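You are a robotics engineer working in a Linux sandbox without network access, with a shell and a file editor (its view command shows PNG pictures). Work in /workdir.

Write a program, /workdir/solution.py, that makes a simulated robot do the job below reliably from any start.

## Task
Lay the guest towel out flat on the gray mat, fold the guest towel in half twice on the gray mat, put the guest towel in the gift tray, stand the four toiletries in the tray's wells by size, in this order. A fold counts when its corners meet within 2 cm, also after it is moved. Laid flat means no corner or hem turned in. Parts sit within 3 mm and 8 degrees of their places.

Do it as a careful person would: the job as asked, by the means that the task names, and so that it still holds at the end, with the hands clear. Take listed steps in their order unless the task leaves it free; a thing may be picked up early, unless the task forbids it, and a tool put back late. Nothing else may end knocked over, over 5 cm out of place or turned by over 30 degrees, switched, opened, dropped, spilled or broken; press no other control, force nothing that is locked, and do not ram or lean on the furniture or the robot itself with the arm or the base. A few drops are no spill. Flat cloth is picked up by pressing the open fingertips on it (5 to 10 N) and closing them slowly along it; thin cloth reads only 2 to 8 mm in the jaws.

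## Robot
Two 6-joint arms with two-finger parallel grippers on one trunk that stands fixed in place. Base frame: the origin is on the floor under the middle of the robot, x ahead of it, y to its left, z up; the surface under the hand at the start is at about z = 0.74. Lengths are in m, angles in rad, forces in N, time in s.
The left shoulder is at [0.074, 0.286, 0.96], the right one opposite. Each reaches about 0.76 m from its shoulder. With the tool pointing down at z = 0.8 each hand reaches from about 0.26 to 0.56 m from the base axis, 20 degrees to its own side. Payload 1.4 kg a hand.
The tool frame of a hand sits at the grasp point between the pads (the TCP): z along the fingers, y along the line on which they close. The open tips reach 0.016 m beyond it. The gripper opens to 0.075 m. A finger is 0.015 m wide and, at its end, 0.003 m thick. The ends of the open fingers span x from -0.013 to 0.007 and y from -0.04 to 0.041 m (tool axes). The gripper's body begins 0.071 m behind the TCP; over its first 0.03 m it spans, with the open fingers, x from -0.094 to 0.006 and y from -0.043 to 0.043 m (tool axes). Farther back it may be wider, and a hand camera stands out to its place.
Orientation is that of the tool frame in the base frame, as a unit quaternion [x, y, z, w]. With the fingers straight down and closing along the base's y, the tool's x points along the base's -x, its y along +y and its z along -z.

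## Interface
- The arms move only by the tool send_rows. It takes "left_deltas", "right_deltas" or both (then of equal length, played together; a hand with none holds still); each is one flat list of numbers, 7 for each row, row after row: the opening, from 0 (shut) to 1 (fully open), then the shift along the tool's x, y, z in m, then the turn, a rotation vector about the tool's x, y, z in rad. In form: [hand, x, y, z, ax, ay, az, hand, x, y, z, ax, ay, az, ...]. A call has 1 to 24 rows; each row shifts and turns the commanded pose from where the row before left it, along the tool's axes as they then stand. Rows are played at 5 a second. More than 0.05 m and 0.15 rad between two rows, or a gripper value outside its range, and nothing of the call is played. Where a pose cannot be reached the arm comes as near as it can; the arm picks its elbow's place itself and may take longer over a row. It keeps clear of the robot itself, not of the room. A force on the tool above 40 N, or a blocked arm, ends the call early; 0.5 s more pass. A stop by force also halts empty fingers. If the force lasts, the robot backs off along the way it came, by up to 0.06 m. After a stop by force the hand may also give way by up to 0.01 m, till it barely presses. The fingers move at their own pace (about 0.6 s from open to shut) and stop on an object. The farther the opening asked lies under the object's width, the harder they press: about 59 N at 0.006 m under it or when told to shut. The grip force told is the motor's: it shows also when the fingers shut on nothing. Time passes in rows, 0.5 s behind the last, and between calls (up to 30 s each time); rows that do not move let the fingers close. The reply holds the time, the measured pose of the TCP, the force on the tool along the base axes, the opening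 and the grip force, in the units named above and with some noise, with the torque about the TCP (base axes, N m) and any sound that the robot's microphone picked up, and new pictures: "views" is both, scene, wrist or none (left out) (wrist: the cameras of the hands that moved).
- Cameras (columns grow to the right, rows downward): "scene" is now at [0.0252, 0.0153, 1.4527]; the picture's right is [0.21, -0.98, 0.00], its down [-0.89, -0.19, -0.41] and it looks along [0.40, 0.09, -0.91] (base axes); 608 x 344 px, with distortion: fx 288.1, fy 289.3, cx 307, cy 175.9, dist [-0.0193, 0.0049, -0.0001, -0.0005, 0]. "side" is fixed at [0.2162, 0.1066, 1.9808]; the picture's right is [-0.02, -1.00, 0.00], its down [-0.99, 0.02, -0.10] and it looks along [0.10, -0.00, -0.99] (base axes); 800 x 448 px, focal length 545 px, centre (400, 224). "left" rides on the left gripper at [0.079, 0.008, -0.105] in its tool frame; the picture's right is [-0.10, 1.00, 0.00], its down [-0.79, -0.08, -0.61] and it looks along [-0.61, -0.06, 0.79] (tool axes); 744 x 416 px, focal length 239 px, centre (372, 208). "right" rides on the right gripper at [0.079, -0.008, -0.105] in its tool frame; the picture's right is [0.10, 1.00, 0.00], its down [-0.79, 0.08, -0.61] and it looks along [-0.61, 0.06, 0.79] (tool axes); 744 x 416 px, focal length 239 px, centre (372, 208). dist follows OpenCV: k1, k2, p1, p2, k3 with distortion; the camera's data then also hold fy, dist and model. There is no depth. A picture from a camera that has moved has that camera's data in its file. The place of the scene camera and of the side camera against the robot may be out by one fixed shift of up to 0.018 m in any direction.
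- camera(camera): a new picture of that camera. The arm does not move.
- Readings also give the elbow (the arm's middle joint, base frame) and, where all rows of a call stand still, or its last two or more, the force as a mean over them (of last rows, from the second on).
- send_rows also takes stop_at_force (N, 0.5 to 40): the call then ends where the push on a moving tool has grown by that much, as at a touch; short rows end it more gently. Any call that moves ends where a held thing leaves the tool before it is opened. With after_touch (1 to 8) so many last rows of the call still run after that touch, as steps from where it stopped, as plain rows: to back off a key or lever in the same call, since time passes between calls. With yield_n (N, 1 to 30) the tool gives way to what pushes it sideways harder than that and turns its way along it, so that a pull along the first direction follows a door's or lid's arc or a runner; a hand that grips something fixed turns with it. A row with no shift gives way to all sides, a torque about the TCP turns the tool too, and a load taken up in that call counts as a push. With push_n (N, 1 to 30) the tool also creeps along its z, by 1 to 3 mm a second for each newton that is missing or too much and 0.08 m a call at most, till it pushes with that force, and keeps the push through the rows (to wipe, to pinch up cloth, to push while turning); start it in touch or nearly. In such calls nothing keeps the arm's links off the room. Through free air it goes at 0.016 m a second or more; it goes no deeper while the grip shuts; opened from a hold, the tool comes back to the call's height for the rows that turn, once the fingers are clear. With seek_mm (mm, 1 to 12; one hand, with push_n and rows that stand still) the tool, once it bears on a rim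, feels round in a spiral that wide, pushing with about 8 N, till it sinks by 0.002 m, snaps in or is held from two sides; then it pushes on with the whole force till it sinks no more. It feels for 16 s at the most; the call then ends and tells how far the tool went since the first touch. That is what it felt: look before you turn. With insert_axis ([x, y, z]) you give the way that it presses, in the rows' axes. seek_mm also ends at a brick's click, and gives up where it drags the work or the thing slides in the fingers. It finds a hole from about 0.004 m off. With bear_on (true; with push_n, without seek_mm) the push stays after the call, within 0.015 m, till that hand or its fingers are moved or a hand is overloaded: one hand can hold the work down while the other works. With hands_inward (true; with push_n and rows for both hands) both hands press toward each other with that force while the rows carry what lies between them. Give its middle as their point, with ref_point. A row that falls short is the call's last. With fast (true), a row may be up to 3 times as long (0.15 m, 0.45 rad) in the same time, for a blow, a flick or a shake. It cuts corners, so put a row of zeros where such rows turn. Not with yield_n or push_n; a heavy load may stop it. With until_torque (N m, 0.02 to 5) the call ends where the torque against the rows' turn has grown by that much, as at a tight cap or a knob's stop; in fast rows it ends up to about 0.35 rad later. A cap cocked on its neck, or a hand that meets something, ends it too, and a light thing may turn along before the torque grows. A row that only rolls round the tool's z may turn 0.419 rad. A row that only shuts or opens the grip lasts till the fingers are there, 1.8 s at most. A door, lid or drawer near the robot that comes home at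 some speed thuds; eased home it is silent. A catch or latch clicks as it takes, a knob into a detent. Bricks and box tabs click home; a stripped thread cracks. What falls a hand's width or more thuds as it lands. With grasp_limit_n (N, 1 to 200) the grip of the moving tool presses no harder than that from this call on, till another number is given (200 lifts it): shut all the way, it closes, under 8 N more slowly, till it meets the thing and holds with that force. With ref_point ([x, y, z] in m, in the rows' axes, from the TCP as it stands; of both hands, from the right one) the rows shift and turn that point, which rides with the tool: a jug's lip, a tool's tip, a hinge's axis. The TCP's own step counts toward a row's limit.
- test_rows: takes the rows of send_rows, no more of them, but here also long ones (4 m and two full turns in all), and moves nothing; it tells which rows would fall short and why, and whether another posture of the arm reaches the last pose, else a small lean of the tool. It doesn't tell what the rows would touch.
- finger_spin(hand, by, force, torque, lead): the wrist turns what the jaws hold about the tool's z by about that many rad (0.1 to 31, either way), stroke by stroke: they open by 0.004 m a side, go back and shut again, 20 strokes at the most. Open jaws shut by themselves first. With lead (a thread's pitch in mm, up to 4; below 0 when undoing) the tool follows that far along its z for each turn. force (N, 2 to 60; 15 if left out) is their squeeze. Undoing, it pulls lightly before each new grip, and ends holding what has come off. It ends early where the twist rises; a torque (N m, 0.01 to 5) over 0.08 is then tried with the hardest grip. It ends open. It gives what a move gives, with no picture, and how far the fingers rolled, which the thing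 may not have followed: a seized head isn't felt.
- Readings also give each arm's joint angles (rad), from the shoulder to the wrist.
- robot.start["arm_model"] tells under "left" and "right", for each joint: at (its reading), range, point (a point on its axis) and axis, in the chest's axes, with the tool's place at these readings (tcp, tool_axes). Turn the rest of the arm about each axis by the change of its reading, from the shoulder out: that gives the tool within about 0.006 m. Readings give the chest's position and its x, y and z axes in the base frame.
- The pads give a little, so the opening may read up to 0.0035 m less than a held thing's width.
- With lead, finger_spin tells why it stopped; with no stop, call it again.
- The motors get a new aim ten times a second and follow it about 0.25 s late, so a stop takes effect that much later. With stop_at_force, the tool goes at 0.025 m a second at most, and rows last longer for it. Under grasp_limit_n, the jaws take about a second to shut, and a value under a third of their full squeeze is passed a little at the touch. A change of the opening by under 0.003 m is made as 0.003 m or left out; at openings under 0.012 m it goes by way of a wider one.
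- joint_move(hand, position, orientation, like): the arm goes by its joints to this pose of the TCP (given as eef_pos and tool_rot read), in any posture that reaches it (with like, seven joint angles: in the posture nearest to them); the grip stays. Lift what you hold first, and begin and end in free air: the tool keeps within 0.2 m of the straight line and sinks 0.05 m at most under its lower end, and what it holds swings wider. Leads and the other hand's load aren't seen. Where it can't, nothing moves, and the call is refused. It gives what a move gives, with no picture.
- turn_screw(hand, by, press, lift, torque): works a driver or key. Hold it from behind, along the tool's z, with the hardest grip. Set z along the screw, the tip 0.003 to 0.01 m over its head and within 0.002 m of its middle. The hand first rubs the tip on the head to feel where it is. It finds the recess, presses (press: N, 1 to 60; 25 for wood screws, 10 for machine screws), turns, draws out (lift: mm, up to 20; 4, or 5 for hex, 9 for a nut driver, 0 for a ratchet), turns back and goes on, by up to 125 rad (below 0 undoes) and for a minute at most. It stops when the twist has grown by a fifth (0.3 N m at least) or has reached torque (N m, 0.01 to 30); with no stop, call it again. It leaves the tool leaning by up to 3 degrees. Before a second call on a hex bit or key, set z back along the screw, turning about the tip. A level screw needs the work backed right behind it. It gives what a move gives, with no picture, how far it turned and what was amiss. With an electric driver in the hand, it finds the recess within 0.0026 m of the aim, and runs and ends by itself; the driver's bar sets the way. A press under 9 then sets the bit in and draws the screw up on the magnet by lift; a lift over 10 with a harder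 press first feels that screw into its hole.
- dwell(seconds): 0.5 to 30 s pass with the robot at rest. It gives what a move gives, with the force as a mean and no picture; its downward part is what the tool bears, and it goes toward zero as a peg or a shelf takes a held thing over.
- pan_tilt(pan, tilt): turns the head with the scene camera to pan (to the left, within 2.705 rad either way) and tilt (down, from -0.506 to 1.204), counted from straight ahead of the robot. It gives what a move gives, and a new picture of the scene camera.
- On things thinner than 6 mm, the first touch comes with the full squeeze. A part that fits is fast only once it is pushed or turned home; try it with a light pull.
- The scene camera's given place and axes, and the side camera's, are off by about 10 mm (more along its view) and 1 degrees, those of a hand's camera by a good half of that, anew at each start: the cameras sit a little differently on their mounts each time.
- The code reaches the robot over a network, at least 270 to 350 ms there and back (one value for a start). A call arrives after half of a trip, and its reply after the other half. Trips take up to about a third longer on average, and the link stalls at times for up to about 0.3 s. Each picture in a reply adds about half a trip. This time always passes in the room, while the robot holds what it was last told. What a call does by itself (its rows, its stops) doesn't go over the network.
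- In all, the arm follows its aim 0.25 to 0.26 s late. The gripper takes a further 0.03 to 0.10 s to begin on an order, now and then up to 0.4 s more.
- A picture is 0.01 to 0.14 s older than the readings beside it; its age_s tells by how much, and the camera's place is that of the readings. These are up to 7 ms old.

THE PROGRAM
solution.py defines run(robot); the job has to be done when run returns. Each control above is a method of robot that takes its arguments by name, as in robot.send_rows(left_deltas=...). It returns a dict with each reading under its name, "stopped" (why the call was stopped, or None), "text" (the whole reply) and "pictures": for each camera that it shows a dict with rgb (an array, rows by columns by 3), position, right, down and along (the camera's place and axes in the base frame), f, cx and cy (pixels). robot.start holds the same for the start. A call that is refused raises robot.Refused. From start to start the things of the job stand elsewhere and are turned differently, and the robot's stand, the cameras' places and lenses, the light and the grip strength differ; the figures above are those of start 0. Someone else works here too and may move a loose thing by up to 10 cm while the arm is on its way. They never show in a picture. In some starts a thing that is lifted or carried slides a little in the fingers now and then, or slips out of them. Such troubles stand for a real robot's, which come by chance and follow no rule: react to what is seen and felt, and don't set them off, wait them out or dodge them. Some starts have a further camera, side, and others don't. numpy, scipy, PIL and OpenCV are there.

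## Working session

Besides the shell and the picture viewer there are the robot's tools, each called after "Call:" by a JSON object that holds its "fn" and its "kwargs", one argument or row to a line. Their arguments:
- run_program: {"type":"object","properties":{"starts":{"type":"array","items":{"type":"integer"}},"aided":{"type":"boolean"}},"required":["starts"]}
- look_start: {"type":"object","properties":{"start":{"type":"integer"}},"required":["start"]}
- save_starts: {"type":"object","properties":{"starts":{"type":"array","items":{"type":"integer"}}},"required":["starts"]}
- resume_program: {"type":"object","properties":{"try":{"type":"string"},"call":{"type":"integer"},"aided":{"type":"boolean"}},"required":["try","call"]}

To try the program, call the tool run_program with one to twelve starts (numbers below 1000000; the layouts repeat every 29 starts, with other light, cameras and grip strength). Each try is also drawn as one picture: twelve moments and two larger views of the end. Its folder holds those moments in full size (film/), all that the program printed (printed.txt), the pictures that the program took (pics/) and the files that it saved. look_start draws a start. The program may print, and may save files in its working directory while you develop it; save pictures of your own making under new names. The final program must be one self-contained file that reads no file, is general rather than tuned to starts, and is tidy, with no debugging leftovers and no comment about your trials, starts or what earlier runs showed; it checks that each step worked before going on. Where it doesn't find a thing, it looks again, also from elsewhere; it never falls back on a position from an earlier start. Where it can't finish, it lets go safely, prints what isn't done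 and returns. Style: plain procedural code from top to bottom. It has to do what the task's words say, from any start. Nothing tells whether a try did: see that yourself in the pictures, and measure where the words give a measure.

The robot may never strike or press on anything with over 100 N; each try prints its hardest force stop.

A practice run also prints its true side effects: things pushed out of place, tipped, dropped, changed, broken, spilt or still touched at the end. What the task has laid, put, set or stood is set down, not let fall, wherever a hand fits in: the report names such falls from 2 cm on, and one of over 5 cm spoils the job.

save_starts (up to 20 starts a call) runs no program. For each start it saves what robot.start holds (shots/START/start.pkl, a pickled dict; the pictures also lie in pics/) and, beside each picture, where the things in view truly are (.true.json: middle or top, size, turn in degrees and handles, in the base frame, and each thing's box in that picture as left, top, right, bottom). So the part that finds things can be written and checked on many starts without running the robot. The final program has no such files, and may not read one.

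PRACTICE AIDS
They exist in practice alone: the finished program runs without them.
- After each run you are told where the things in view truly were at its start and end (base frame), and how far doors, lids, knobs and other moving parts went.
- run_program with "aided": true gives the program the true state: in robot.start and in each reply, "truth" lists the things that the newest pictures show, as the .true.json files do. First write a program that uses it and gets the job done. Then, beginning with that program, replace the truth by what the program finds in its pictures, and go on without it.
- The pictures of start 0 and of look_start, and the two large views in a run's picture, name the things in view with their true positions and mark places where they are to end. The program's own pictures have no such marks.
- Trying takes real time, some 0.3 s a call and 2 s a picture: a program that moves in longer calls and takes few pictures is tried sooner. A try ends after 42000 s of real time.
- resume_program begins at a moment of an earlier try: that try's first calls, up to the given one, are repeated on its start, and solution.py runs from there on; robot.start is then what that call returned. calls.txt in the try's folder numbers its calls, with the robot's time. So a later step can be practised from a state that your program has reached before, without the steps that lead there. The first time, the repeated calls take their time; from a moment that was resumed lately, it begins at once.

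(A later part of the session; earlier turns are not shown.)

```bash
cd /workdir; cat src/f_hand.py src/g_towel.py
```

```text
# ---------------------------------------------------------------- room for the hands

PLATE_EDGE, PLATE_TOP, PLATE_HALF = 0.16, 0.875, 0.45
SAFE, ROLL = 0.875, 1.95
EASES = np.stack(np.meshgrid([0, 0.12, -0.12, 0.25, -0.25, 0.45, -0.45, 0.7, -0.7], np.arange(-18, 19) * 0.08,
                             np.arange(-18, 19) * 0.08), -1).reshape(-1, 3)


def grip_axes(angles):
    """Tool axes from yaw, cant (the fingers lean along their closing line) and tilt (they lean toward the yaw)."""
    return Rotation.from_euler("ZXY", np.asarray(angles, float) * [1, 1, -1] + [0, 0, np.pi]).as_matrix()


def grip_angles(R):
    yaw, cant, rest = Rotation.from_matrix(R).as_euler("ZXY")
    return np.array([yaw, cant, wrap(np.pi - rest)])


def box_points(low, high, count):
    grid = np.stack(np.meshgrid(*[np.linspace(a, b, n) for a, b, n in zip(low, high, count)], indexing="ij"), -1)
    return grid[((grid == low) | (grid == high)).any(-1)]


def hand_points(hand, jaw):
    """Points on the fingers, the gripper's body, the camera and the wrist, in the tool frame."""
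    along = np.linspace(0.15, 1, 6)[:, None, None]
    base = box_points([-0.06, 0, -0.06], [0.013, 0.024, -0.06], (4, 2, 1))
    tip = np.column_stack([np.interp(base[:, 0], [-0.06, 0.013], [-0.007, 0.007]), base[:, 1] / 8, np.full(len(base), TIP)])
    finger = (tip + along * (base - tip)).reshape(-1, 3) + [0, jaw / 2, 0]
    camera = box_points([-0.012] * 3, [0.012] * 3, (2, 2, 2)) @ turn([0, 0.66, 0])
    camera = np.vstack([camera, np.outer([0.3, 0.6], [-0.09, 0, 0.02])]) + [0.088, 0.009 * SIDE[hand], -0.116]
    ring = at(ray(np.arange(8) * np.pi / 4) * 0.04, 0.0) + WRIST * [1, 1, 0]
    return np.vstack([finger, finger * [1, -1, 1], box_points([-0.1, -0.058, -0.105], [0.012, 0.058, -0.062], (5, 5, 2)),
                      camera, ring - UP * 0.13, ring - UP * 0.17, ring - UP * 0.21])


def clearance(points, without=()):
    """How far points are from the table, the robot's plate and all that stands on the table."""
    x, z = points[..., 0], points[..., 2]
    gap = np.minimum(z - MAT_TOP, np.maximum(x - PLATE_EDGE, np.maximum(z - PLATE_TOP, np.abs(points[..., 1]) - PLATE_HALF)))
    for name, (pose, half, rounding, top) in state["solids"].items():
        low = z < top + 0.02
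        if name not in without and low.any():
            beside = box_distance(in_frame(points[low], pose), half) - rounding
            gap[low] = np.minimum(gap[low], np.maximum(beside, z[low] - top))
    return gap


def shortfall(hand, tips, axes, jaw=0.0, without=()):
    """By how much fingertip poses miss the arm's reach or the room that the hand needs; zero where they don't."""
    places = tips - axes[..., 2] * TIP
    lack = np.maximum(1 - reach_margin(hand, places, axes) / 0.09, 0)
    tried = np.argsort(lack, kind="stable")[:np.clip((lack == 0).sum(), 12, 300)]
    points = hand_points(hand, jaw)
    room = clearance(places[tried, None] + points @ axes[tried].transpose(0, 2, 1), without)
    lack += 20
    lack[tried] += np.maximum(np.minimum(0.007, (TIP - points[:, 2]) * 0.1) - room, 0).max(-1) / 0.005 - 20
    return np.where(lack < 1e-9, 0.0, lack)


def cheapest(options, cost, lack_of):
    """The cheapest option that lacks nothing, and its cost; failing that, the nearest one, at a cost above 10."""
    best = None, np.inf
    for part in filter(len, np.split(np.argsort(cost), [1, 40, 300, 1200, 4000])):
        lack = lack_of(options[part])
        price = np.where(lack > 0, 10 + lack + 0.1 * cost[part], cost[part])
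        if price.min() < best[1]:
            best = options[part[price.argmin()]], price.min()
        if best[1] < 10:
            break
    return best


def eased(hand, tip, wish, jaw=0.0, without=()):
    """The angles nearest to the wished ones that reach and room allow at a fingertip place, and their cost."""
    yaw = bearing(hand, tip) + np.clip(wrap(wish[0] - bearing(hand, tip)), -ROLL, ROLL)
    options = np.array([yaw, wish[1], wish[2]]) + EASES
    cost = length(EASES * [1.2, 0.45, 1]) + 5 * (np.abs(options[:, 1]) > 1.45)
    return cheapest(options, cost, lambda angles: shortfall(hand, tip, grip_axes(angles), jaw, without))


def tip_step(tip, R, jaw=None, rows=1):
    return step(np.asarray(tip) - R[:, 2] * TIP, R, jaw, rows)


def air_step(hand, tip, wish, jaw=None, rows=1):
    angles = eased(hand, tip, wish, state["jaw"][hand] if jaw is None else jaw)[0]
    return tip_step(tip, grip_axes(angles), jaw, rows)


def aimed_tip(hand):
    p, R = state["aim"][hand]
    return p + R[:, 2] * TIP


def unwound(hand, tip, angles):
    """The angles with the yaw as the wrist has to turn to it."""
    return np.array([bearing(hand, tip) + wrap(angles[0] - bearing(hand, tip)), angles[1], angles[2]])


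def aimed_angles(hand):
    return unwound(hand, aimed_tip(hand), grip_angles(state["aim"][hand][1]))


def way(hand, tip, wish, jaw=None, height=SAFE, legs=4):
    """A path over everything on the table to a fingertip place."""
    start, first, last = aimed_tip(hand), aimed_angles(hand), unwound(hand, tip, wish)
    near = length(tip[:2] - start[:2]) < 0.04 and abs(last[0] - first[0]) < 0.3
    over0, over1 = (at(p, max(p[2], 0 if near else height)) for p in (start, tip))
    path = [air_step(hand, over0 + (over1 - over0) * t, first + (last - first) * t, jaw if t == 1 else None)
            for t in np.linspace(0, 1, legs + 1)]
    return path + [air_step(hand, tip, wish, jaw)]


def travel(goals, jaw=None, views=None, speed=0.09):
    """Take hands to their goals (fingertip place and wished angles) by way of a safe height."""
    return move({h: way(h, np.asarray(tip, float), wish, jaw) + [step()] for h, (tip, wish) in goals.items()}, speed, views)


def park(hands, views=None):
    away = [h for h in hands if length(state["aim"][h][0] - PARK[h][0]) > 0.03]
    return not away or travel({h: (PARK[h][0] - UP * TIP, grip_angles(PARK[h][1])) for h in away}, JAW, views)

# ---------------------------------------------------------------- seeing the towel

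LONG, SHORT, CLOTH_TOP = 0.376, 0.258, 0.745


def cloth(view):
    glare = (view["rgb"][..., 2] > 245) * (view["yellow"] < -0.04)
    return ramp(np.maximum(-view["yellow"], 2.6 * view["red"] * glare), 0.12, 0.22) * (view["red"] > -0.05) * ~view["hidden"]


def outline(view, centre, size, cell, z=CLOTH_TOP):
    """The rim of the largest patch of cloth around a place, anticlockwise, and which of its points are really seen."""
    grid = plan_grid(cell, centre - size, centre + size)
    pixels = project(view, at(grid, z))
    mask = grown(grown(sample(cloth(view), pixels) > 0.5, 1), -1)
    rims = cv2.findContours(mask.astype(np.uint8), cv2.RETR_EXTERNAL, cv2.CHAIN_APPROX_NONE)[0]
    rim = max(rims, key=cv2.contourArea)[:, 0, ::-1] if rims else []
    if len(rim) * cell < 0.08:
        return None, None
    blind = sample(view["hidden"], pixels, 1.0) > 0
    blind[[0, -1]] = blind[:, [0, -1]] = True
    points, shown = grid[rim[:, 0], rim[:, 1]], ~grown(blind, 3)[rim[:, 0], rim[:, 1]]
    run = np.append(0, np.cumsum(length(np.roll(points, -1, 0) - points)))
    even = np.searchsorted(run, np.arange(0, run[-1], 0.002)) % len(points)
    points, shown = points[even], shown[even]
    return (points, shown) if area(points) > 0 else (points[::-1], shown[::-1])


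def area(rim):
    return 0.5 * (left_of(rim) * np.roll(rim, -1, 0)).sum()


def tips(rim, shown):
    """The rim's pointed places: where, their angle, and which way the rim runs on from them and back."""
    span = min(16, len(rim) // 5)
    ahead, behind = unit(np.roll(rim, -span, 0) - rim), unit(np.roll(rim, span, 0) - rim)
    angle = np.arctan2((left_of(ahead) * behind).sum(1), (ahead * behind).sum(1)) % (2 * np.pi)
    sharpest = (angle == ndimage.minimum_filter1d(angle, span, mode="wrap")) & (angle < 2.3) & shown
    found = []
    for k in np.nonzero(sharpest)[0]:
        around = np.roll(rim, span + 2 - k, 0)[:2 * span + 5]
        on, back = unit(around[-3:].mean(0) - around[span + 5:span + 8].mean(0)), unit(around[:3].mean(0) - around[span - 3:span].mean(0))
        nose = around[span - 3:span + 8]
        found.append(dict(at=nose[np.argmin(nose @ (on + back))], angle=angle[k], index=k, on=on, back=back))
    return found


def towel_outline(z=CLOTH_TOP):
    return outline(look("scene"), state["mat"][:2], 0.6, 0.002, z)


def drift(view, rim, spot, size, z=CLOTH_TOP):
    """How far a hand camera sees the cloth around a spot shifted from this rim; None where they don't match."""
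    near, shown = outline(view, spot, size + 0.03, 0.0015, z)
    near = [] if near is None else near[shown & (length(near - spot) < size)]
    if len(near) < 15:
        return None
    tree, shift = cKDTree(np.vstack([rim, (rim + np.roll(rim, 1, 0)) / 2])), np.zeros(2)
    for cell, blur in ((0.003, 0.005), (0.0005, 0.003)):
        shifts = shift + plan_grid(cell, [-6 * cell] * 2, [6.5 * cell] * 2).reshape(-1, 2)
        match = np.exp(-0.5 * (tree.query(near - shifts[:, None])[0] / blur) ** 2).mean(1)
        shift = shifts[np.argmax(match - (length(shifts) / 0.05) ** 2)]
    return shift if match.max() > 0.35 else None


def bow(rim, a, b):
    """How far the rim strays from the straight line between two of its points."""
    first, last = (np.argmin(length(rim - p)) for p in (a, b))
    between = np.roll(rim, -first, 0)[:(last - first) % len(rim) + 1]
    return np.abs((between - a) @ left_of(unit(b - a))).max()


def corners_of(rim):
    """Where the sides of a four-sided rim meet: near left, near right, far right, far left."""
    angle = wrap(np.radians(cv2.minAreaRect(rim.astype(np.float32))[2]), np.pi / 2)
    corners = []
    for k in np.argmax(rim @ ray(angle + np.pi * np.array([0.75, 1.25, 1.75, 0.25])).T, 0):
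        around = np.roll(rim, -k, 0)
        sides = [cv2.fitLine(part.astype(np.float32), cv2.DIST_L2, 0, 1e-4, 1e-4)[:, 0] for part in (around[7:35], around[-34:-6])]
        normals = np.array([left_of(side[:2]) for side in sides])
        square = abs(np.linalg.det(normals)) > 0.7
        corners.append(np.linalg.solve(normals, [n @ side[2:] for n, side in zip(normals, sides)]) if square else rim[k])
    return np.array(corners, float)


def unevenness(rim, shown, size):
    """How far the rim is from a rectangle of this size (ahead, sideways); 1 is the limit."""
    corners = corners_of(rim)
    after = np.roll(corners, -1, 0)
    sides = length(after - corners) - np.tile(size[::-1] - 0.007, 2)
    diagonals = length(corners[:2] - corners[2:]) - length(size - 0.007)
    cut = cKDTree(rim).query(corners)[0]
    bows = [bow(rim, a, b) for a, b in zip(corners, after)]
    return np.array([np.abs(sides).max() / 0.015, np.abs(diagonals).max() / 0.018, cut.max() / 0.0088, max(bows) / 0.016, 2.0 * (~shown).any()])


def near_hem(rim, found):
    """The two corners of a clean long hem that faces the robot, left one first, or None."""
    pairs = []
    for a in found:
        for b in found:
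            hem = b["at"] - a["at"]
            if LONG - 0.04 < length(hem) < LONG + 0.02 and unit(hem)[1] < -0.7:
                blunt = max(abs(a["angle"] - 1.57), abs(b["angle"] - 1.57))
                pairs.append((abs(length(hem) - LONG) / 0.04 + bow(rim, a["at"], b["at"]) / 0.04 + blunt / 0.8, a, b))
    score, a, b = min(pairs, key=lambda pair: pair[0], default=(np.inf, None, None))
    return (a, b) if score < 1.7 else None


def corner_near(view, guess, ahead, outward):
    """Where a hand camera sees the corner that points ahead and outward, near a guess; None if it doesn't."""
    rim, shown = outline(view, guess, 0.09, 0.0015)
    if rim is None or not shown.any():
        return None
    a, b = ((rim[shown] - guess) @ np.column_stack([ahead, outward])).T
    tip = np.argmax(a + 0.6 * b)
    hem = a[(np.abs(b - b[tip] + 0.025) < 0.017) & (np.abs(a - a[tip]) < 0.012)]
    side = b[(np.abs(a - a[tip] + 0.017) < 0.01) & (np.abs(b - b[tip]) < 0.01)]
    return guess + ahead * np.median(hem) + outward * np.median(side) if min(len(hem), len(side)) > 3 else None
```

```bash
cd /workdir; cat src/h_cloth.py
```

```text
# ---------------------------------------------------------------- gripping cloth

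DEPTH, INSET, LAYER = 0.026, 0.02, 0.0036
TURNS = np.stack(np.meshgrid(np.linspace(-1, 1, 9), np.arange(-18, 19) * 0.05, [0, 0.2, 0.45]), -1).reshape(-1, 3)


def clamp(edge_at, inward, side, depth=DEPTH, layers=1, play=0.3):
    """A grip on an edge: one fingertip pins the cloth, on this side of the yaw, and the other scoops the edge up."""
    rise = LAYER * layers
    return dict(spot=edge_at + inward * depth, inward=inward, side=side, depth=depth, layers=layers, rise=rise, floor=MAT_TOP,
                yaw=heading(inward) - side * np.pi / 2, tilt=0.0, play=play, landing=False, jaw=min(depth + 0.01 + 0.6 * rise, JAW))


def landing(edge_at, inward, side, depth=DEPTH, layers=1, floor=MAT_TOP, play=0.3):
    """A grip as it sets its edge down: only the pinning fingertip touches."""
    return {**clamp(edge_at, inward, side, depth, layers, play), "floor": floor, "landing": True}


def clamp_pose(grip, jaw, yaw, tilt, lean):
    """The fingertips' middle and the hand's angles when a grip has closed to this opening."""
    cant = -0.12 - lean if grip["landing"] else np.arcsin(grip["rise"] / max(jaw, 0.008 + 1.1 * grip["rise"])) + 0 * lean
    place = grip["spot"] - grip["side"] * left_of(ray(yaw)) * jaw * np.cos(cant)[..., None] / 2
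    height = grip["floor"] + grip["rise"] - jaw * np.sin(cant) / 2 + 0.005 * np.abs(np.sin(tilt))
    return at(place, height), np.stack([yaw, grip["side"] * cant, tilt], -1)


def clamp_step(grip, jaw, shift, rows=1):
    tip, angles = clamp_pose(grip, max(jaw, 0.004 + grip["rise"]), *grip["turn"])
    return tip_step(tip + shift, grip_axes(angles), jaw, rows)


def fit_turn(hand, grip):
    """Choose the yaw, tilt and lean that reach and room allow for a grip; returns their cost."""
    def lack_of(turns):
        lack = 0.0
        for jaw in (grip["jaw"], 0.004 + grip["rise"]):
            tip, angles = clamp_pose(grip, jaw, *turns.T)
            axes = grip_axes(angles)
            pressed = tip - axes[..., 2] * TIP - UP * 0.006
            lack = lack + shortfall(hand, tip, axes, jaw) + np.maximum(0.5 - reach_margin(hand, pressed, axes) / 0.09, 0)
        return lack
    changes = TURNS[(TURNS[:, 2] == 0) | grip["landing"]] * [grip["play"], 1, 1] - [0, grip["tilt"], 0]
    options = changes + [grip["yaw"], grip["tilt"], 0]
    grip["turn"], cost = cheapest(options, length(changes * [2, 1, 0.8]), lack_of)
    return cost


def holding(hand):
    return state["jaw"][hand] == 0 and grip_width(hand) > 0.0018


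def press(hand, force):
    """Let the fingertips sink till they bear on what is under them."""
    down = {"insert_axis": (-state["aim"][hand][1][2]).tolist()} if abs(aimed_angles(hand)[2]) > 0.15 else {}
    move({hand: [step(rows=9)]}, push_n=force, **down)


def take(hand, grip, rim):
    """Grip the cloth where it lies as the rim tells, with a second try; returns whether the hand holds it."""
    fit_turn(hand, grip)
    for _ in range(2):
        tip, angles = clamp_pose(grip, grip["jaw"], *grip["turn"])
        if not travel({hand: (tip + UP * 0.06, angles)}, JAW, "wrist"):
            return False
        shift = drift(seen(hand), rim, grip["spot"], 0.06 + 0.015 * grip["layers"], MAT_TOP + 0.004 * grip["layers"])
        log("drift", hand, shift, grip["turn"], grip["spot"])
        if shift is None:
            return False
        over = clamp_step(grip, grip["jaw"], at(shift, 0.007 + 0.002 * grip["layers"]), 3)
        if not move({hand: [over]}):
            return False
        settle({hand: over[:2]}, 0.002, 2)
        press(hand, 6.5)
        log("down", hand, fingertip(hand) - tip - at(shift, 0.0), grip_angles(measured(hand)[1]), state["reply"][hand + "_ft_force"])
        sunk = aimed_tip(hand) - tip + at(-0.008 * ray(angles[0]) * np.sin(angles[2]), 0.012 * length(tip[:2] - arm_base(hand)) - 0.006)
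        move({hand: [clamp_step(grip, jaw, sunk) for jaw in np.arange(grip["jaw"], 0.0085 + grip["rise"], -0.004)]}, views=DEV_VIEWS if grip["layers"] > 1 else None)
        move({hand: [clamp_step(grip, 0.0, sunk + UP * 0.0003 * k) for k in range(4)]}, views=DEV_VIEWS)
        log("closed", hand, fingertip(hand) - clamp_pose(grip, 0.004 + grip["rise"], *grip["turn"])[0] - at(shift, 0.0), grip_width(hand), state["reply"][hand + "_ft_force"])
        if holding(hand):
            grip["spot"] = grip["spot"] + shift
            return True
    return False


def carry(tracks, speed=0.035, views=None):
    """Lead gripping hands along their tracks (fingertip place and wished angles); returns whether they still hold."""
    moved = move({h: [air_step(h, tip, wish) for tip, wish in track] for h, track in tracks.items()}, speed, views)
    return moved and all(holding(h) for h in tracks)


def hover(grip, back, height, cant):
    """A track's stop over a grip's place, so far toward the cloth's body, with the fingers leaning that way."""
    yaw, tilt, lean = grip["turn"]
    return at(grip["spot"] + grip["inward"] * back, grip["floor"] + height), (yaw, grip["side"] * (cant - 1.5 * lean), tilt)


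def laying(grip, hang, drag):
    """The track that brushes hanging cloth down, so that it lies flat behind its edge when that has come to a grip's place."""
    stops = [(hang + drag + 0.01, hang + 0.04, 0.15), (hang + drag - 0.025, hang, 0.25),
             (hang + drag - 0.08, hang - 0.045, 0.3), (0.025, 0.028 + grip["rise"], 0.3)]
    return [hover(grip, *stop) for stop in stops]


def steady_tilt(hand, grip, track_of):
    """Give a grip the tilt that also serves the track that goes with it; returns what the two cost."""
    fit_turn(hand, grip)
    grip["tilt"] = grip["turn"][1]
    for tip, (yaw, cant, _) in track_of(grip):
        grip["tilt"] = eased(hand, tip, (yaw, cant, grip["tilt"]), 0.008)[0][2]
    cost = fit_turn(hand, grip)
    return cost + 0.5 * abs(grip["turn"][1]) + max(eased(hand, tip, wish, 0.008)[1] for tip, wish in track_of(grip))


def set_down(grips):
    """Pin the held edges at these places, let them unroll, and lift the hands off."""
    over = {h: clamp_step(grip, 0.0, UP * 0.012, 2) for h, grip in grips.items()}
    move({h: [leg] for h, leg in over.items()})
    settle({h: leg[:2] for h, leg in over.items()}, 0.002, 2, DEV_VIEWS if state.get("fine") else None)
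    tw("over")
    paths = {}
    for hand, grip in grips.items():
        log("set", hand, measured(hand)[0] - over[hand][0], grip["spot"], grip["turn"])
        off = state["aim"][hand][0] - over[hand][0] - UP * 0.002
        paths[hand] = [clamp_step(grip, 0.0, off, 3)]
        paths[hand] += [clamp_step(grip, jaw, off) for jaw in np.linspace(0.012, grip["jaw"], 7)]
        paths[hand] += [clamp_step(grip, grip["jaw"], off + UP * z, 2) for z in (0.0, 0.025, 0.07)]
    if DEV_VIEWS and state.get("fine"):
        move({h: path[:1] for h, path in paths.items()}, views=DEV_VIEWS); tw("pinned")
        move({h: path[1:9] for h, path in paths.items()}, views=DEV_VIEWS); tw("opened")
        for h in grips: log("pin", h, measured(h)[0] - clamp_step(grips[h], grips[h]["jaw"], np.zeros(3))[0])
        paths = {h: path[9:] for h, path in paths.items()}
    move(paths, views=DEV_VIEWS if state.get("fine") else None)


def let_go():
    """Lower whatever cloth the hands hold onto the mat, and open them."""
    for hand in HANDS:
        tip, angles = aimed_tip(hand), aimed_angles(hand)
        if holding(hand) and tip[2] > 0.8:
            low = at(from_frame([0.08, SIDE[hand] * 0.13], state["place"]), 0.77)
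            carry({hand: [(at(low, tip[2]), angles), (low, angles * [1, 0, 0])]})
    for hand in HANDS:
        if state["jaw"][hand] == 0:
            move({hand: [air_step(hand, aimed_tip(hand) + UP * z, aimed_angles(hand), 0.04, 3) for z in (0.0, 0.06)]})


# ---------------------------------------------------------------- laying the towel flat

def hem_clamp(place, hand):
    return clamp(from_frame([0.0, SIDE[hand] * (LONG / 2 - INSET)], place), ray(place[2]), -1)


def work_place():
    """Where the flat towel lies best for both hands: the middle of its near hem, and the heading across it."""
    mat, options = state["mat"], []
    near = max(0.014 - MAT[0], 0.255 - mat[0])
    for v in np.arange(-0.15, MAT[1] - LONG / 2 - 0.02, 0.01):
        place = np.append(from_frame([near, v], mat), mat[2])
        rim = from_frame(box_points([0, -LONG / 2, 0], [SHORT, LONG / 2, 0], (9, 9, 1))[:, :2], place)
        room = min(box_distance(in_frame(rim, pose), half).min() - rounding for pose, half, rounding, _ in state["solids"].values())
        if room > 0.025 and len(options) < 8:
            far = mirrored(hem_clamp(place, "right"), from_frame([SHORT / 2 + 0.022, INSET + 0.01 - LONG / 2], place), 1)
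            cost = fit_turn("right", hem_clamp(place, "right")) + fit_turn("right", far)
            cost += fit_turn("left", clamp(from_frame([0.09, -LONG / 2], place), left_of(ray(mat[2])), 1, 0.035, 2, 0.15))
            options.append((cost - 8 * min(room, 0.045) + 2 * v, place))
    log("place", [(round(float(c), 2), round(float(p[1]), 3)) for c, p in options])
    return min(options, key=lambda option: option[0])[1] if options else None


def corner_clamp(tip, onward, side):
    """A grip on the hem that runs on from a tip, or on the one that runs back from it."""
    along = tip["on"] if onward else tip["back"]
    return clamp(tip["at"] + along * INSET, left_of(along) * (1 if onward else -1), side)


def free_corner(rim, shown):
    """A grip for the left hand on what looks most like a free corner."""
    options = []
    for tip in tips(rim, shown):
        for side in (1, -1):
            grip = corner_clamp(tip, False, side)
            looks = 0.8 * abs(tip["angle"] - 1.57) - 8 * length(tip["at"] - rim.mean(0)) + 3 * tip["at"][0]
            options.append((looks + 0.3 * fit_turn("left", grip) + 0.3 * (side > 0), grip))
    cost, grip = min(options, key=lambda option: option[0], default=(np.inf, None))
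    return grip if cost < 1.5 else None


def swing(grip, middle, low):
    """Open the heap by the held corner, which ends within the right hand's reach.

    Low, the corner peels the heap open over its far side; otherwise the towel is hung up and trailed out."""
    place = state["place"]
    for u in (0.1, 0.075, 0.05, 0.025):
        anchor = np.append(from_frame([u, 0.005 - LONG / 2], place), place[2] + 0.2)
        if fit_turn("right", clamp(from_frame([0.0, INSET], anchor), ray(place[2]), -1)) < 0.75:
            break
    end = landing(from_frame([INSET, 0.0], anchor), left_of(ray(anchor[2])), -grip["side"], play=0.9)
    log("anchor", anchor, fit_turn("left", end), end["turn"])
    start, first = aimed_tip("left")[:2], aimed_angles("left") * [1, 0, 0]
    last = unwound("left", end["spot"], [end["turn"][0], 0, 0])
    if low:
        out, height = middle[0] + V["far"], V["height"]
        stops = [((start + [out, start[1] - 0.03]) / 2, 0.75 * height, 0.2), ([out, start[1] - 0.04], height, 0.4),
                 ([out - 0.01, (start[1] + anchor[1]) / 2 - 0.03], height, 0.6), ([out - 0.05, anchor[1]], height, 0.8),
                 (from_frame([0.09, 0.02], anchor), 0.07, 1.0)]
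    else:
        top = from_frame([0.12, LONG / 2 + 0.06], place)
        stops = [(middle, 0.2, 0.2), ((middle + top) / 2, 0.36, 0.6), (top, 0.4, 1.0)]
        stops += [(top + (end["spot"] - top) * run, z, 1.0) for run, z in ((0.05, 0.36), (0.2, 0.29), (0.5, 0.17), (0.8, 0.07))]
    track = [(at(xy, CLOTH_TOP + z), first + (last - first) * turned) for xy, z, turned in [(start, 0.035, 0.0)] + stops]
    if not carry({"left": track + [hover(end, 0.01, 0.025, 0.2)]}, 0.03):
        return False
    set_down({"left": end})
    return True


def hem_pairs(rim, shown):
    """Pairs of the rim's tips, in the rim's order, each with a doubt that they end a long hem."""
    found, pairs = tips(rim, shown), []

    def run(a, b):
        return (b["index"] - a["index"]) % len(rim) * 0.002

    def short_hem(a, b):
        square = max(a["angle"], b["angle"]) < 1.95
        return square and 0.2 < length(b["at"] - a["at"]) < SHORT + 0.01 and 0.225 < run(a, b) < SHORT + 0.028 and bow(rim, a["at"], b["at"]) < 0.03
    for a in found:
        for b in found:
            chord = b["at"] - a["at"]
            if 0.14 < length(chord) < LONG + 0.07 and run(a, b) < 0.5 and not short_hem(a, b):
                beside = any(short_hem(c, a) or short_hem(b, c) for c in found)
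                doubt = 4 * sum(max(tip["angle"] - 1.85, 0) for tip in (a, b)) - 0.7 * beside
                doubt += (6 if beside else 20) * max(0.3 - run(a, b), 0) + 12 * max(run(a, b) - 0.41, 0) + 15 * max(length(chord) - LONG, 0)
                doubt += 4 * (1 - max(a["on"] @ unit(chord), -b["back"] @ unit(chord)))
                doubt += sum(2 * max(2 - c["angle"], 0) for c in found if 0 < run(a, c) < run(a, b))
                pairs.append((doubt, a, b))
    return sorted(pairs, key=lambda pair: pair[0])


def long_hem(rim, shown):
    """Grips for both hands on what looks like the corners of a long hem, or None."""
    for doubt, a, b in hem_pairs(rim, shown)[:4]:
        near = b["at"][1] < a["at"][1]
        grips = {"right": corner_clamp(b if near else a, not near, -1 if near else 1),
                 "left": corner_clamp(a if near else b, near, -1 if near else 1)}
        cost = sum(fit_turn(h, grip) for h, grip in grips.items())
        true = [length(state["T"][:, :2] - tip["at"]) for tip in (a, b)]
        log("pair", "".join("ABCD"[d.argmin()] if d.min() < 0.02 else "-" for d in true), round(doubt, 2), round(cost, 2), length(a["at"] - b["at"]))
        if doubt < 1.0 and cost < 10 and length(grips["left"]["spot"] - grips["right"]["spot"]) > 0.16:
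            return grips
    return None


def spread(held, mode):
    """With a long hem in both hands: hang the towel, and lay it down toward the robot."""
    place, hang, span = state["place"], SHORT - DEPTH, LONG - 2 * INSET - 0.002
    lifts, wishes = {}, {}
    for hand, grip in held.items():
        start, first = aimed_tip(hand), aimed_angles(hand) * [1, 0, 1]
        top, wishes[hand] = from_frame([0.1, SIDE[hand] * (span / 2 - 0.004)], place), np.array([place[2] + np.pi / 2, 0, first[2]])
        lifts[hand] = [(at(start[:2] + (top - start[:2]) * run - grip["inward"] * back, MAT_TOP + z), first + (wishes[hand] - first) * run)
                       for run, back, z in ((0.0, 0.01, 0.025), (0.4, 0.035, 0.07), (0.8, 0.02, 0.18), (1, 0.0, 0.29))]

    def hung(u, left, right, apart, shift=0.0):
        spots = {"left": (apart - span / 2 - shift, left), "right": (-span / 2 - shift, right)}
        return {h: [(at(from_frame([u, v], place), MAT_TOP + z), wishes[h])] for h, (v, z) in spots.items()}

    def joined(*parts):
        return {h: sum((part[h] for part in parts), []) for h in HANDS}
    if mode == 0:
        if not carry(joined({h: lift[:2] for h, lift in lifts.items()}, hung(0.1, 0.09, 0.2, 0.27), hung(0.1, 0.15, 0.37, 0.245, 0.03)), 0.035):
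            return False
        move({h: [step(rows=4)] for h in HANDS}, views=DEV_SCENE); tw("seesaw")
        lifts = joined(hung(0.1, 0.25, 0.33, 0.31), hung(0.1, 0.29, 0.29, span - 0.008))
    if not carry(lifts, 0.035, DEV_SCENE):
        return False
    tw("hung1")
    apart = length(fingertip("left") - fingertip("right"))
    log("apart", apart, [state["reply"][h + "_ft_force"] for h in HANDS])
    span = span if apart > span - 0.016 else apart
    if mode == 1:
        sway = [hung(u, 0.31, 0.31, span - 0.008) for u in (0.06, 0.15, 0.05, 0.15, 0.05, 0.15, 0.05, 0.1)]
        move({h: [air_step(h, *stop[h][0], rows=2) for stop in sway] + [step(rows=6)] for h in HANDS}, 0.07, DEV_SCENE); tw("shaken")
    if mode == 2:
        carry(hung(0.1, 0.19, 0.41, 0.245, 0.04), 0.035)
        move({h: [step(rows=4)] for h in HANDS}, views=DEV_SCENE); tw("seesaw")
        carry(joined(hung(0.1, 0.26, 0.34, 0.31), hung(0.1, 0.29, 0.29, span - 0.008)), 0.035)
    if mode == 3:
        sway = [hung(0.1, z, z, 0.245) for z in (0.33, 0.4, 0.3, 0.4, 0.3, 0.4, 0.3)]
        move({h: [air_step(h, *stop[h][0]) for stop in sway] + [step(rows=3)] for h in HANDS}, 0.11, DEV_SCENE); tw("shaken")
        carry(hung(0.1, 0.29, 0.29, span - 0.008), 0.025)
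    grips = {h: landing(from_frame([0.0, SIDE[h] * span / 2], place), ray(place[2]), -1) for h in HANDS}
    for drag in (0.05, 0.035, 0.02, 0.005):
        costs = [steady_tilt(h, grip, lambda grip: laying(grip, hang, drag)) for h, grip in grips.items()]
        if max(costs) < 10:
            break
    log("spread", span, drag, costs, [g["turn"] for g in grips.values()])
    tracks = {h: laying(grip, hang, drag) for h, grip in grips.items()}
    if not carry({h: [((aimed_tip(h) + top) / 2, wish), (top, wish)] for h, ((top, wish), *_) in tracks.items()}, 0.035):
        return False
    move({h: [step(rows=3)] for h in HANDS}, views=DEV_SCENE)
    tw("hung2")
    if not carry(tracks, 0.028):
        return False
    set_down(grips)
    return True
```

```bash
cd /workdir; cat src/i_fold.py src/x7.py src/dev.py
```

```text
# ---------------------------------------------------------------- folding

def arc(grip, crease, radius, height):
    """The track that turns a gripped edge over a crease that lies so far inward of the grip."""
    return [hover(grip, crease + radius * run, height * z, cant)
            for run, z, cant in ((-0.6, 0.7, V["cant"] * 0.7), (0.0, 1.0, 0.0), (0.5, 0.8, -V["cant"] * 0.7))]


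def mirrored(grip, edge_at, below):
    """The grip as it sets its edge down at a place, turned over, on so many layers."""
    return {**landing(edge_at, -grip["inward"], -grip["side"], grip["depth"], grip["layers"], MAT_TOP + LAYER * below), "tilt": grip["tilt"]}


def first_fold(rim):
    """Lift the near hem, which draws the far one within reach, and lay it on that."""
    near_left, near_right, far_right, far_left = corners_of(rim)
    along = unit(near_left - near_right)
    ahead, grips = -left_of(along), {}

    def track_of(grip):
        return [hover(grip, *stop) for stop in ((0.0, 0.03, 0.3), (-0.02, 0.155, 0.2), (0.0, 0.115, 0.0), (0.05, 0.09, -0.3))]
    for hand, corner in (("right", near_right), ("left", near_left)):
        grips[hand] = clamp(corner - SIDE[hand] * along * INSET, ahead, -1, play=0.15)
        steady_tilt(hand, grips[hand], track_of)
    if not all(take(h, grip, rim) for h, grip in grips.items()):
        return False
    tracks = {h: track_of(grip) for h, grip in grips.items()}
    corners = {h: grip["spot"] + ahead * 0.13 + SIDE[h] * along * INSET for h, grip in grips.items()}
    for back, height in ((0.016, 0.05), (0.003, 0.025)):
        if not carry({h: track + track[-1:] for h, track in tracks.items()}, 0.025, "wrist"):
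            return False
        tw("hover")
        landings = {}
        for hand, grip in grips.items():
            outward = SIDE[hand] * along
            corner = corner_near(seen(hand), corners[hand], ahead, outward)
            true = state["T"][[k for k in range(4) if state["T"][k, 2] < 0.752]]
            true = true[length(true[:, :2] - corners[hand]).argmin(), :2] if len(true) else corners[hand]
            log("far", hand, corners[hand], corner, true)
            corners[hand] = true - 0.003 * (ahead + outward) if corner is None or length(corner - true) > 0.012 else corner
            landings[hand] = mirrored(grip, corners[hand] - outward * INSET + along * V["glide"], 1)
            log("landing", fit_turn(hand, landings[hand]))
        tracks = {h: [hover(end, back, height, 0.3)] for h, end in landings.items()}
    if not carry(tracks, 0.025):
        return False
    set_down(landings)
    return True


def second_fold(rim):
    """Lay the strip's right end on its left one."""
    near_left, near_right, far_right, far_left = corners_of(rim)
    along = unit(far_left - far_right)
    grip = clamp(far_right + unit(near_right - far_right) * V["from2"], along, 1, V["depth2"], 2, play=0.15)
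    crease = length(far_left - far_right) / 2 - grip["depth"]

    def track_of(grip):
        return [hover(grip, 0.012, 0.035, V["cant"] * 0.8), *arc(grip, crease, crease - 0.02, V["high2"])]
    log("fold2", steady_tilt("left", grip, track_of))
    end = mirrored(grip, far_left + unit(near_left - far_left) * V["from2"] - along * V["short2"], 2)
    fit_turn("left", end)
    if not take("left", grip, rim):
        return False
    for k, stop in enumerate(track_of(grip)):
        if not carry({"left": [stop]}, 0.025, DEV_BOTH if k == 2 else None):
            return False
        if k == 2: tw("arc")
    if not carry({"left": [hover(end, 0.005, 0.045, 0.3)]}, 0.025, DEV_BOTH):
        return False
    tw("hover2")
    set_down({"left": end})
    return True


def move_to_tray(rim):
    """Take all four layers by their open end, and lay the towel into the tray."""
    corners = corners_of(rim)
    near_left, near_right, far_right, far_left = corners
    inward = unit(far_right + near_right - far_left - near_left)
    grip = clamp(far_left + unit(near_left - far_left) * V["from3"], inward, -1, V["depth3"], 4, play=0.15)
    to_middle = in_frame(corners.mean(0), np.append(grip["spot"], heading(inward)))
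    hang, options = LONG / 2 - grip["depth"] - 0.01, []
    for lie in state["tray"][2] + np.array([0.5, -0.5]) * np.pi:
        spot = from_frame(-to_middle - [0.005, 0], np.append(from_frame([(STRIP - TRAY_HALF[0] + WALL) / 2, 0.0], state["tray"]), lie))
        end = landing(spot - ray(lie) * grip["depth"], ray(lie), -1, grip["depth"], 4, FLOOR, 0.1)
        options.append((steady_tilt("left", end, lambda grip: laying(grip, hang, 0.005)), end))
    log("into", [(round(c, 2), l["turn"], l["spot"]) for c, l in options])
    end = min(options, key=lambda option: option[0])[1]
    if not take("left", grip, rim):
        return False
    lift = [hover(grip, *stop) for stop in ((0.005, 0.04, 0.6), (0.04, 0.1, 0.4), (0.1, 0.17, 0.2), (0.12, 0.24, 0.0))]
    if not carry({"left": lift}, 0.03, DEV_BOTH):
        return False
    tw("lifted4")
    track = laying(end, hang, 0.005)
    start, first, (top, wish) = aimed_tip("left"), aimed_angles("left"), track[0]
    last = unwound("left", top, wish)
    if not carry({"left": [(start + (at(top, 0.99) - start) * t, first + (last - first) * t) for t in (0.25, 0.5, 0.75, 1)] + track[:1]}, 0.04):
        return False
    move({"left": [step(rows=3)]}, views=DEV_SCENE)
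    tw("hung4")
    if not carry({"left": track}, 0.022):
        return False
    set_down({"left": end})
    return True

DEV_VIEWS,DEV_SCENE,DEV_BOTH='wrist','scene','both'
def run(robot):
    global V
    n=startno(); robot=Spy(robot); begin(robot); v=n//29%12
    V=dict(mode=v%4,far=(0.04,0.08,0.12)[v//4],height=0.10,
           glide=0.012,from2=(0.035,0.05,0.065)[v%3],from3=(0.04,0.06)[v//2%2],depth2=0.035,depth3=0.045,high2=(0.06,0.11)[v//6],cant=(0.5,0.8)[v//3%2],short2=0.0); log(V)
    ok=survey(); log('survey',ok,state.get('mat'),state.get('caltray'),true_thing('gift tray'))
    truth_solids()
    state['place']=work_place(); log('place',state['place'])
    flat=False; spreads=0; swings=0
    for attempt in range(7):
        park(HANDS); rim,shown=towel_outline(); tw(f'look{attempt}')
        uneven=unevenness(rim,shown,np.array([SHORT,LONG])); log('uneven',uneven); opened=true_thing('guest towel')['lies_open']
        if uneven.max()<1 or (opened>0.985 and spreads>1): flat=True; break
        if state['reply']['time_s']>190: break
        grips=long_hem(rim,shown) if attempt and spreads<3 else None
        if grips:
            if not(all(take(h,g,rim) for h,g in grips.items()) and spread(grips,(V['mode']+spreads)%4)): log('MISS'); let_go()
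            spreads+=1
        else:
            grip=free_corner(rim,shown); spreads=0; swings+=1
            if not(grip and take('left',grip,rim) and swing(grip,rim.mean(0),swings==1)): log('MISS'); let_go()
    if not flat: return
    log('FLAT'); state['fine']=True
    if not first_fold(rim): return log('MISS')
    park(HANDS); rim,shown=towel_outline(0.749); c=tw('fold1'); log('uneven',unevenness(rim,shown,np.array([SHORT/2,LONG])),corners_of(rim))
    if state['reply']['time_s']>240: return
    if not second_fold(rim): return log('MISS')
    park(HANDS); rim,shown=towel_outline(0.757); c=tw('fold2'); log('uneven',unevenness(rim,shown,np.array([SHORT/2,LONG/2])),corners_of(rim))
    if state['reply']['time_s']>240 or np.ptp(c[:,:2],axis=0).max()>0.05: return
    if not move_to_tray(rim): return log('MISS')
    park(HANDS); look('scene'); tw('moved'); log('tray',in_frame(state['T'],state['tray']))

# ---- DEV
import os, pickle, time as _time
np.set_printoptions(precision=4,suppress=True,linewidth=200)
def startno(): return int(os.getcwd().split('start')[-1].split('_')[0])
def log(*a):
    with open('log.txt','a') as f: print(f"[{state['reply']['time_s']:.0f}]" if state else '',*a,file=f)
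class Spy:
    def __init__(s,robot):
        os.makedirs('pics',exist_ok=True); s.r=robot; s.start=robot.start; s.Refused=robot.Refused; s.seen=set(os.listdir('pics')); s.n=0; s.t0=_time.time(); s.truth=robot.start.get('truth'); s.known={}; s.note(s.truth)
        s.rec('start',{},robot.start,sorted(f for f in s.seen if f.endswith('png')))
    def note(s,t):
        for th in (t if isinstance(t,list) else t['things']) if t else []:
            if 'centre' in th: s.known[th['name']]=th
    def rec(s,name,kw,r,files):
        d={k:v for k,v in r.items() if k!='pictures'}
        d['pictures']={c:{k:v for k,v in p.items() if k!='rgb'} for c,p in (r.get('pictures') or {}).items()}
        with open('trace.pkl','ab') as f: pickle.dump(dict(n=s.n,call=name,kw=kw,reply=d,files=files,real=_time.time()-s.t0,aim=dict(state.get('aim',{})),mount=dict(state.get('mount',{})),st={k:state.get(k) for k in ('error','head','cast','mat','mount','tray','solids','things')}),f)
    def __getattr__(s,name):
        fn=getattr(s.r,name)
        def call(**kw):
            r=fn(**kw); s.n+=1
            now=set(os.listdir('pics')); files=sorted(f for f in now-s.seen if f.endswith('png')); s.seen=now
            s.rec(name,kw,r,files)
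            if r.get('truth'): s.truth=r['truth']; s.note(s.truth)
            hs=[h for h in HANDS if h+'_deltas' in kw]
            with open('log.txt','a') as f:
                print(f"  #{s.n} t={r.get('time_s')} real={_time.time()-s.t0:.0f} {name}",{k:(len(v)//7 if 'deltas' in k else v) for k,v in kw.items()},
                  *[f"{h[0]} {r[h+'_eef_pos']} F{r[h+'_ft_force']} w{r[h+'_grip_width']} g{r[h+'_finger_force']}" for h in hs if h+'_eef_pos' in r],(r.get('stopped') or '')[:90],['NOTE '+l[:170] for l in r['text'].split('\n') if 'out of reach' in l or 'leant' in l or 'sound' in l or 'thud' in l] or '',files,file=f)
            return r
        return call
def true_thing(name): return state['robot'].known.get(name)
def tw(tag=''):
    T=true_thing('guest towel')
    if T is None: log(tag,'no towel'); return state.get('T')
    c=np.array(T['own_corners']); state['T']=c
    log(tag,'TOWEL',c.tolist(),'open',T['lies_open'],'top',T['top_z'],'edges',np.round(np.linalg.norm(c-np.roll(c,-1,0),axis=1),3),'diag',np.round(np.linalg.norm(c[:2]-c[2:],axis=1),3))
    return c
def truth_solids():
    t,b=true_thing('gift tray'),true_thing('black prep board')
    if t: state['tray']=np.array([*t['centre'][:2],np.radians(t['yaw'])]); state['solids'].update(tray_solids(state['tray']))
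    state['solids']['board']=(np.array([*b['centre'][:2],np.radians(b['yaw']+90)]) if b else state['mat']+[-0.01,-0.28,0],BOARD_HALF,0,BOARD_TOP)
    for k in ['hand cream pot','bath salts tube','rose oil vial','balm stick']:
        t=true_thing(k)
        if t: state['solids'][k]=(np.array([*t['centre'][:2],0]),np.zeros(2),max(t['size'][:2])/2,t['foot_top_z'][1])
def next_job():
    import json,fcntl
    with open('/workdir/tmp/queue.json','r+') as f:
        fcntl.flock(f,fcntl.LOCK_EX); q=json.load(f); job=q.pop(0); f.seek(0); f.truncate(); json.dump(q,f)
    return job
def restore(run):
    t=state['reply']['time_s']; tr=[]
    with open(f'/workdir/runs/{run}/trace.pkl','rb') as f:
        while True:
            try: tr.append(pickle.load(f))
            except EOFError: break
    k=min(range(len(tr)-1),key=lambda k:abs((tr[k]['reply'].get('time_s') or -9)-t))
    state.update({a:b for a,b in tr[k+1]['st'].items() if b is not None}); state['aim']=tr[k+1]['aim']
    state['sent']={h:reading_for(h,*state['aim'][h]) for h in HANDS}
    state['jaw']={h:(0.0 if grip_width(h)<0.015 else min(grip_width(h),JAW)) for h in HANDS}
    for e in tr[:k+1]: state['robot'].note(e['reply'].get('truth'))
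    log('restored',run,tr[k]['n'],t,tr[k]['reply']['time_s'])
def play(legs,**k):
    return move({h:[l[h] for l in legs] for h in legs[0]},**k)
```

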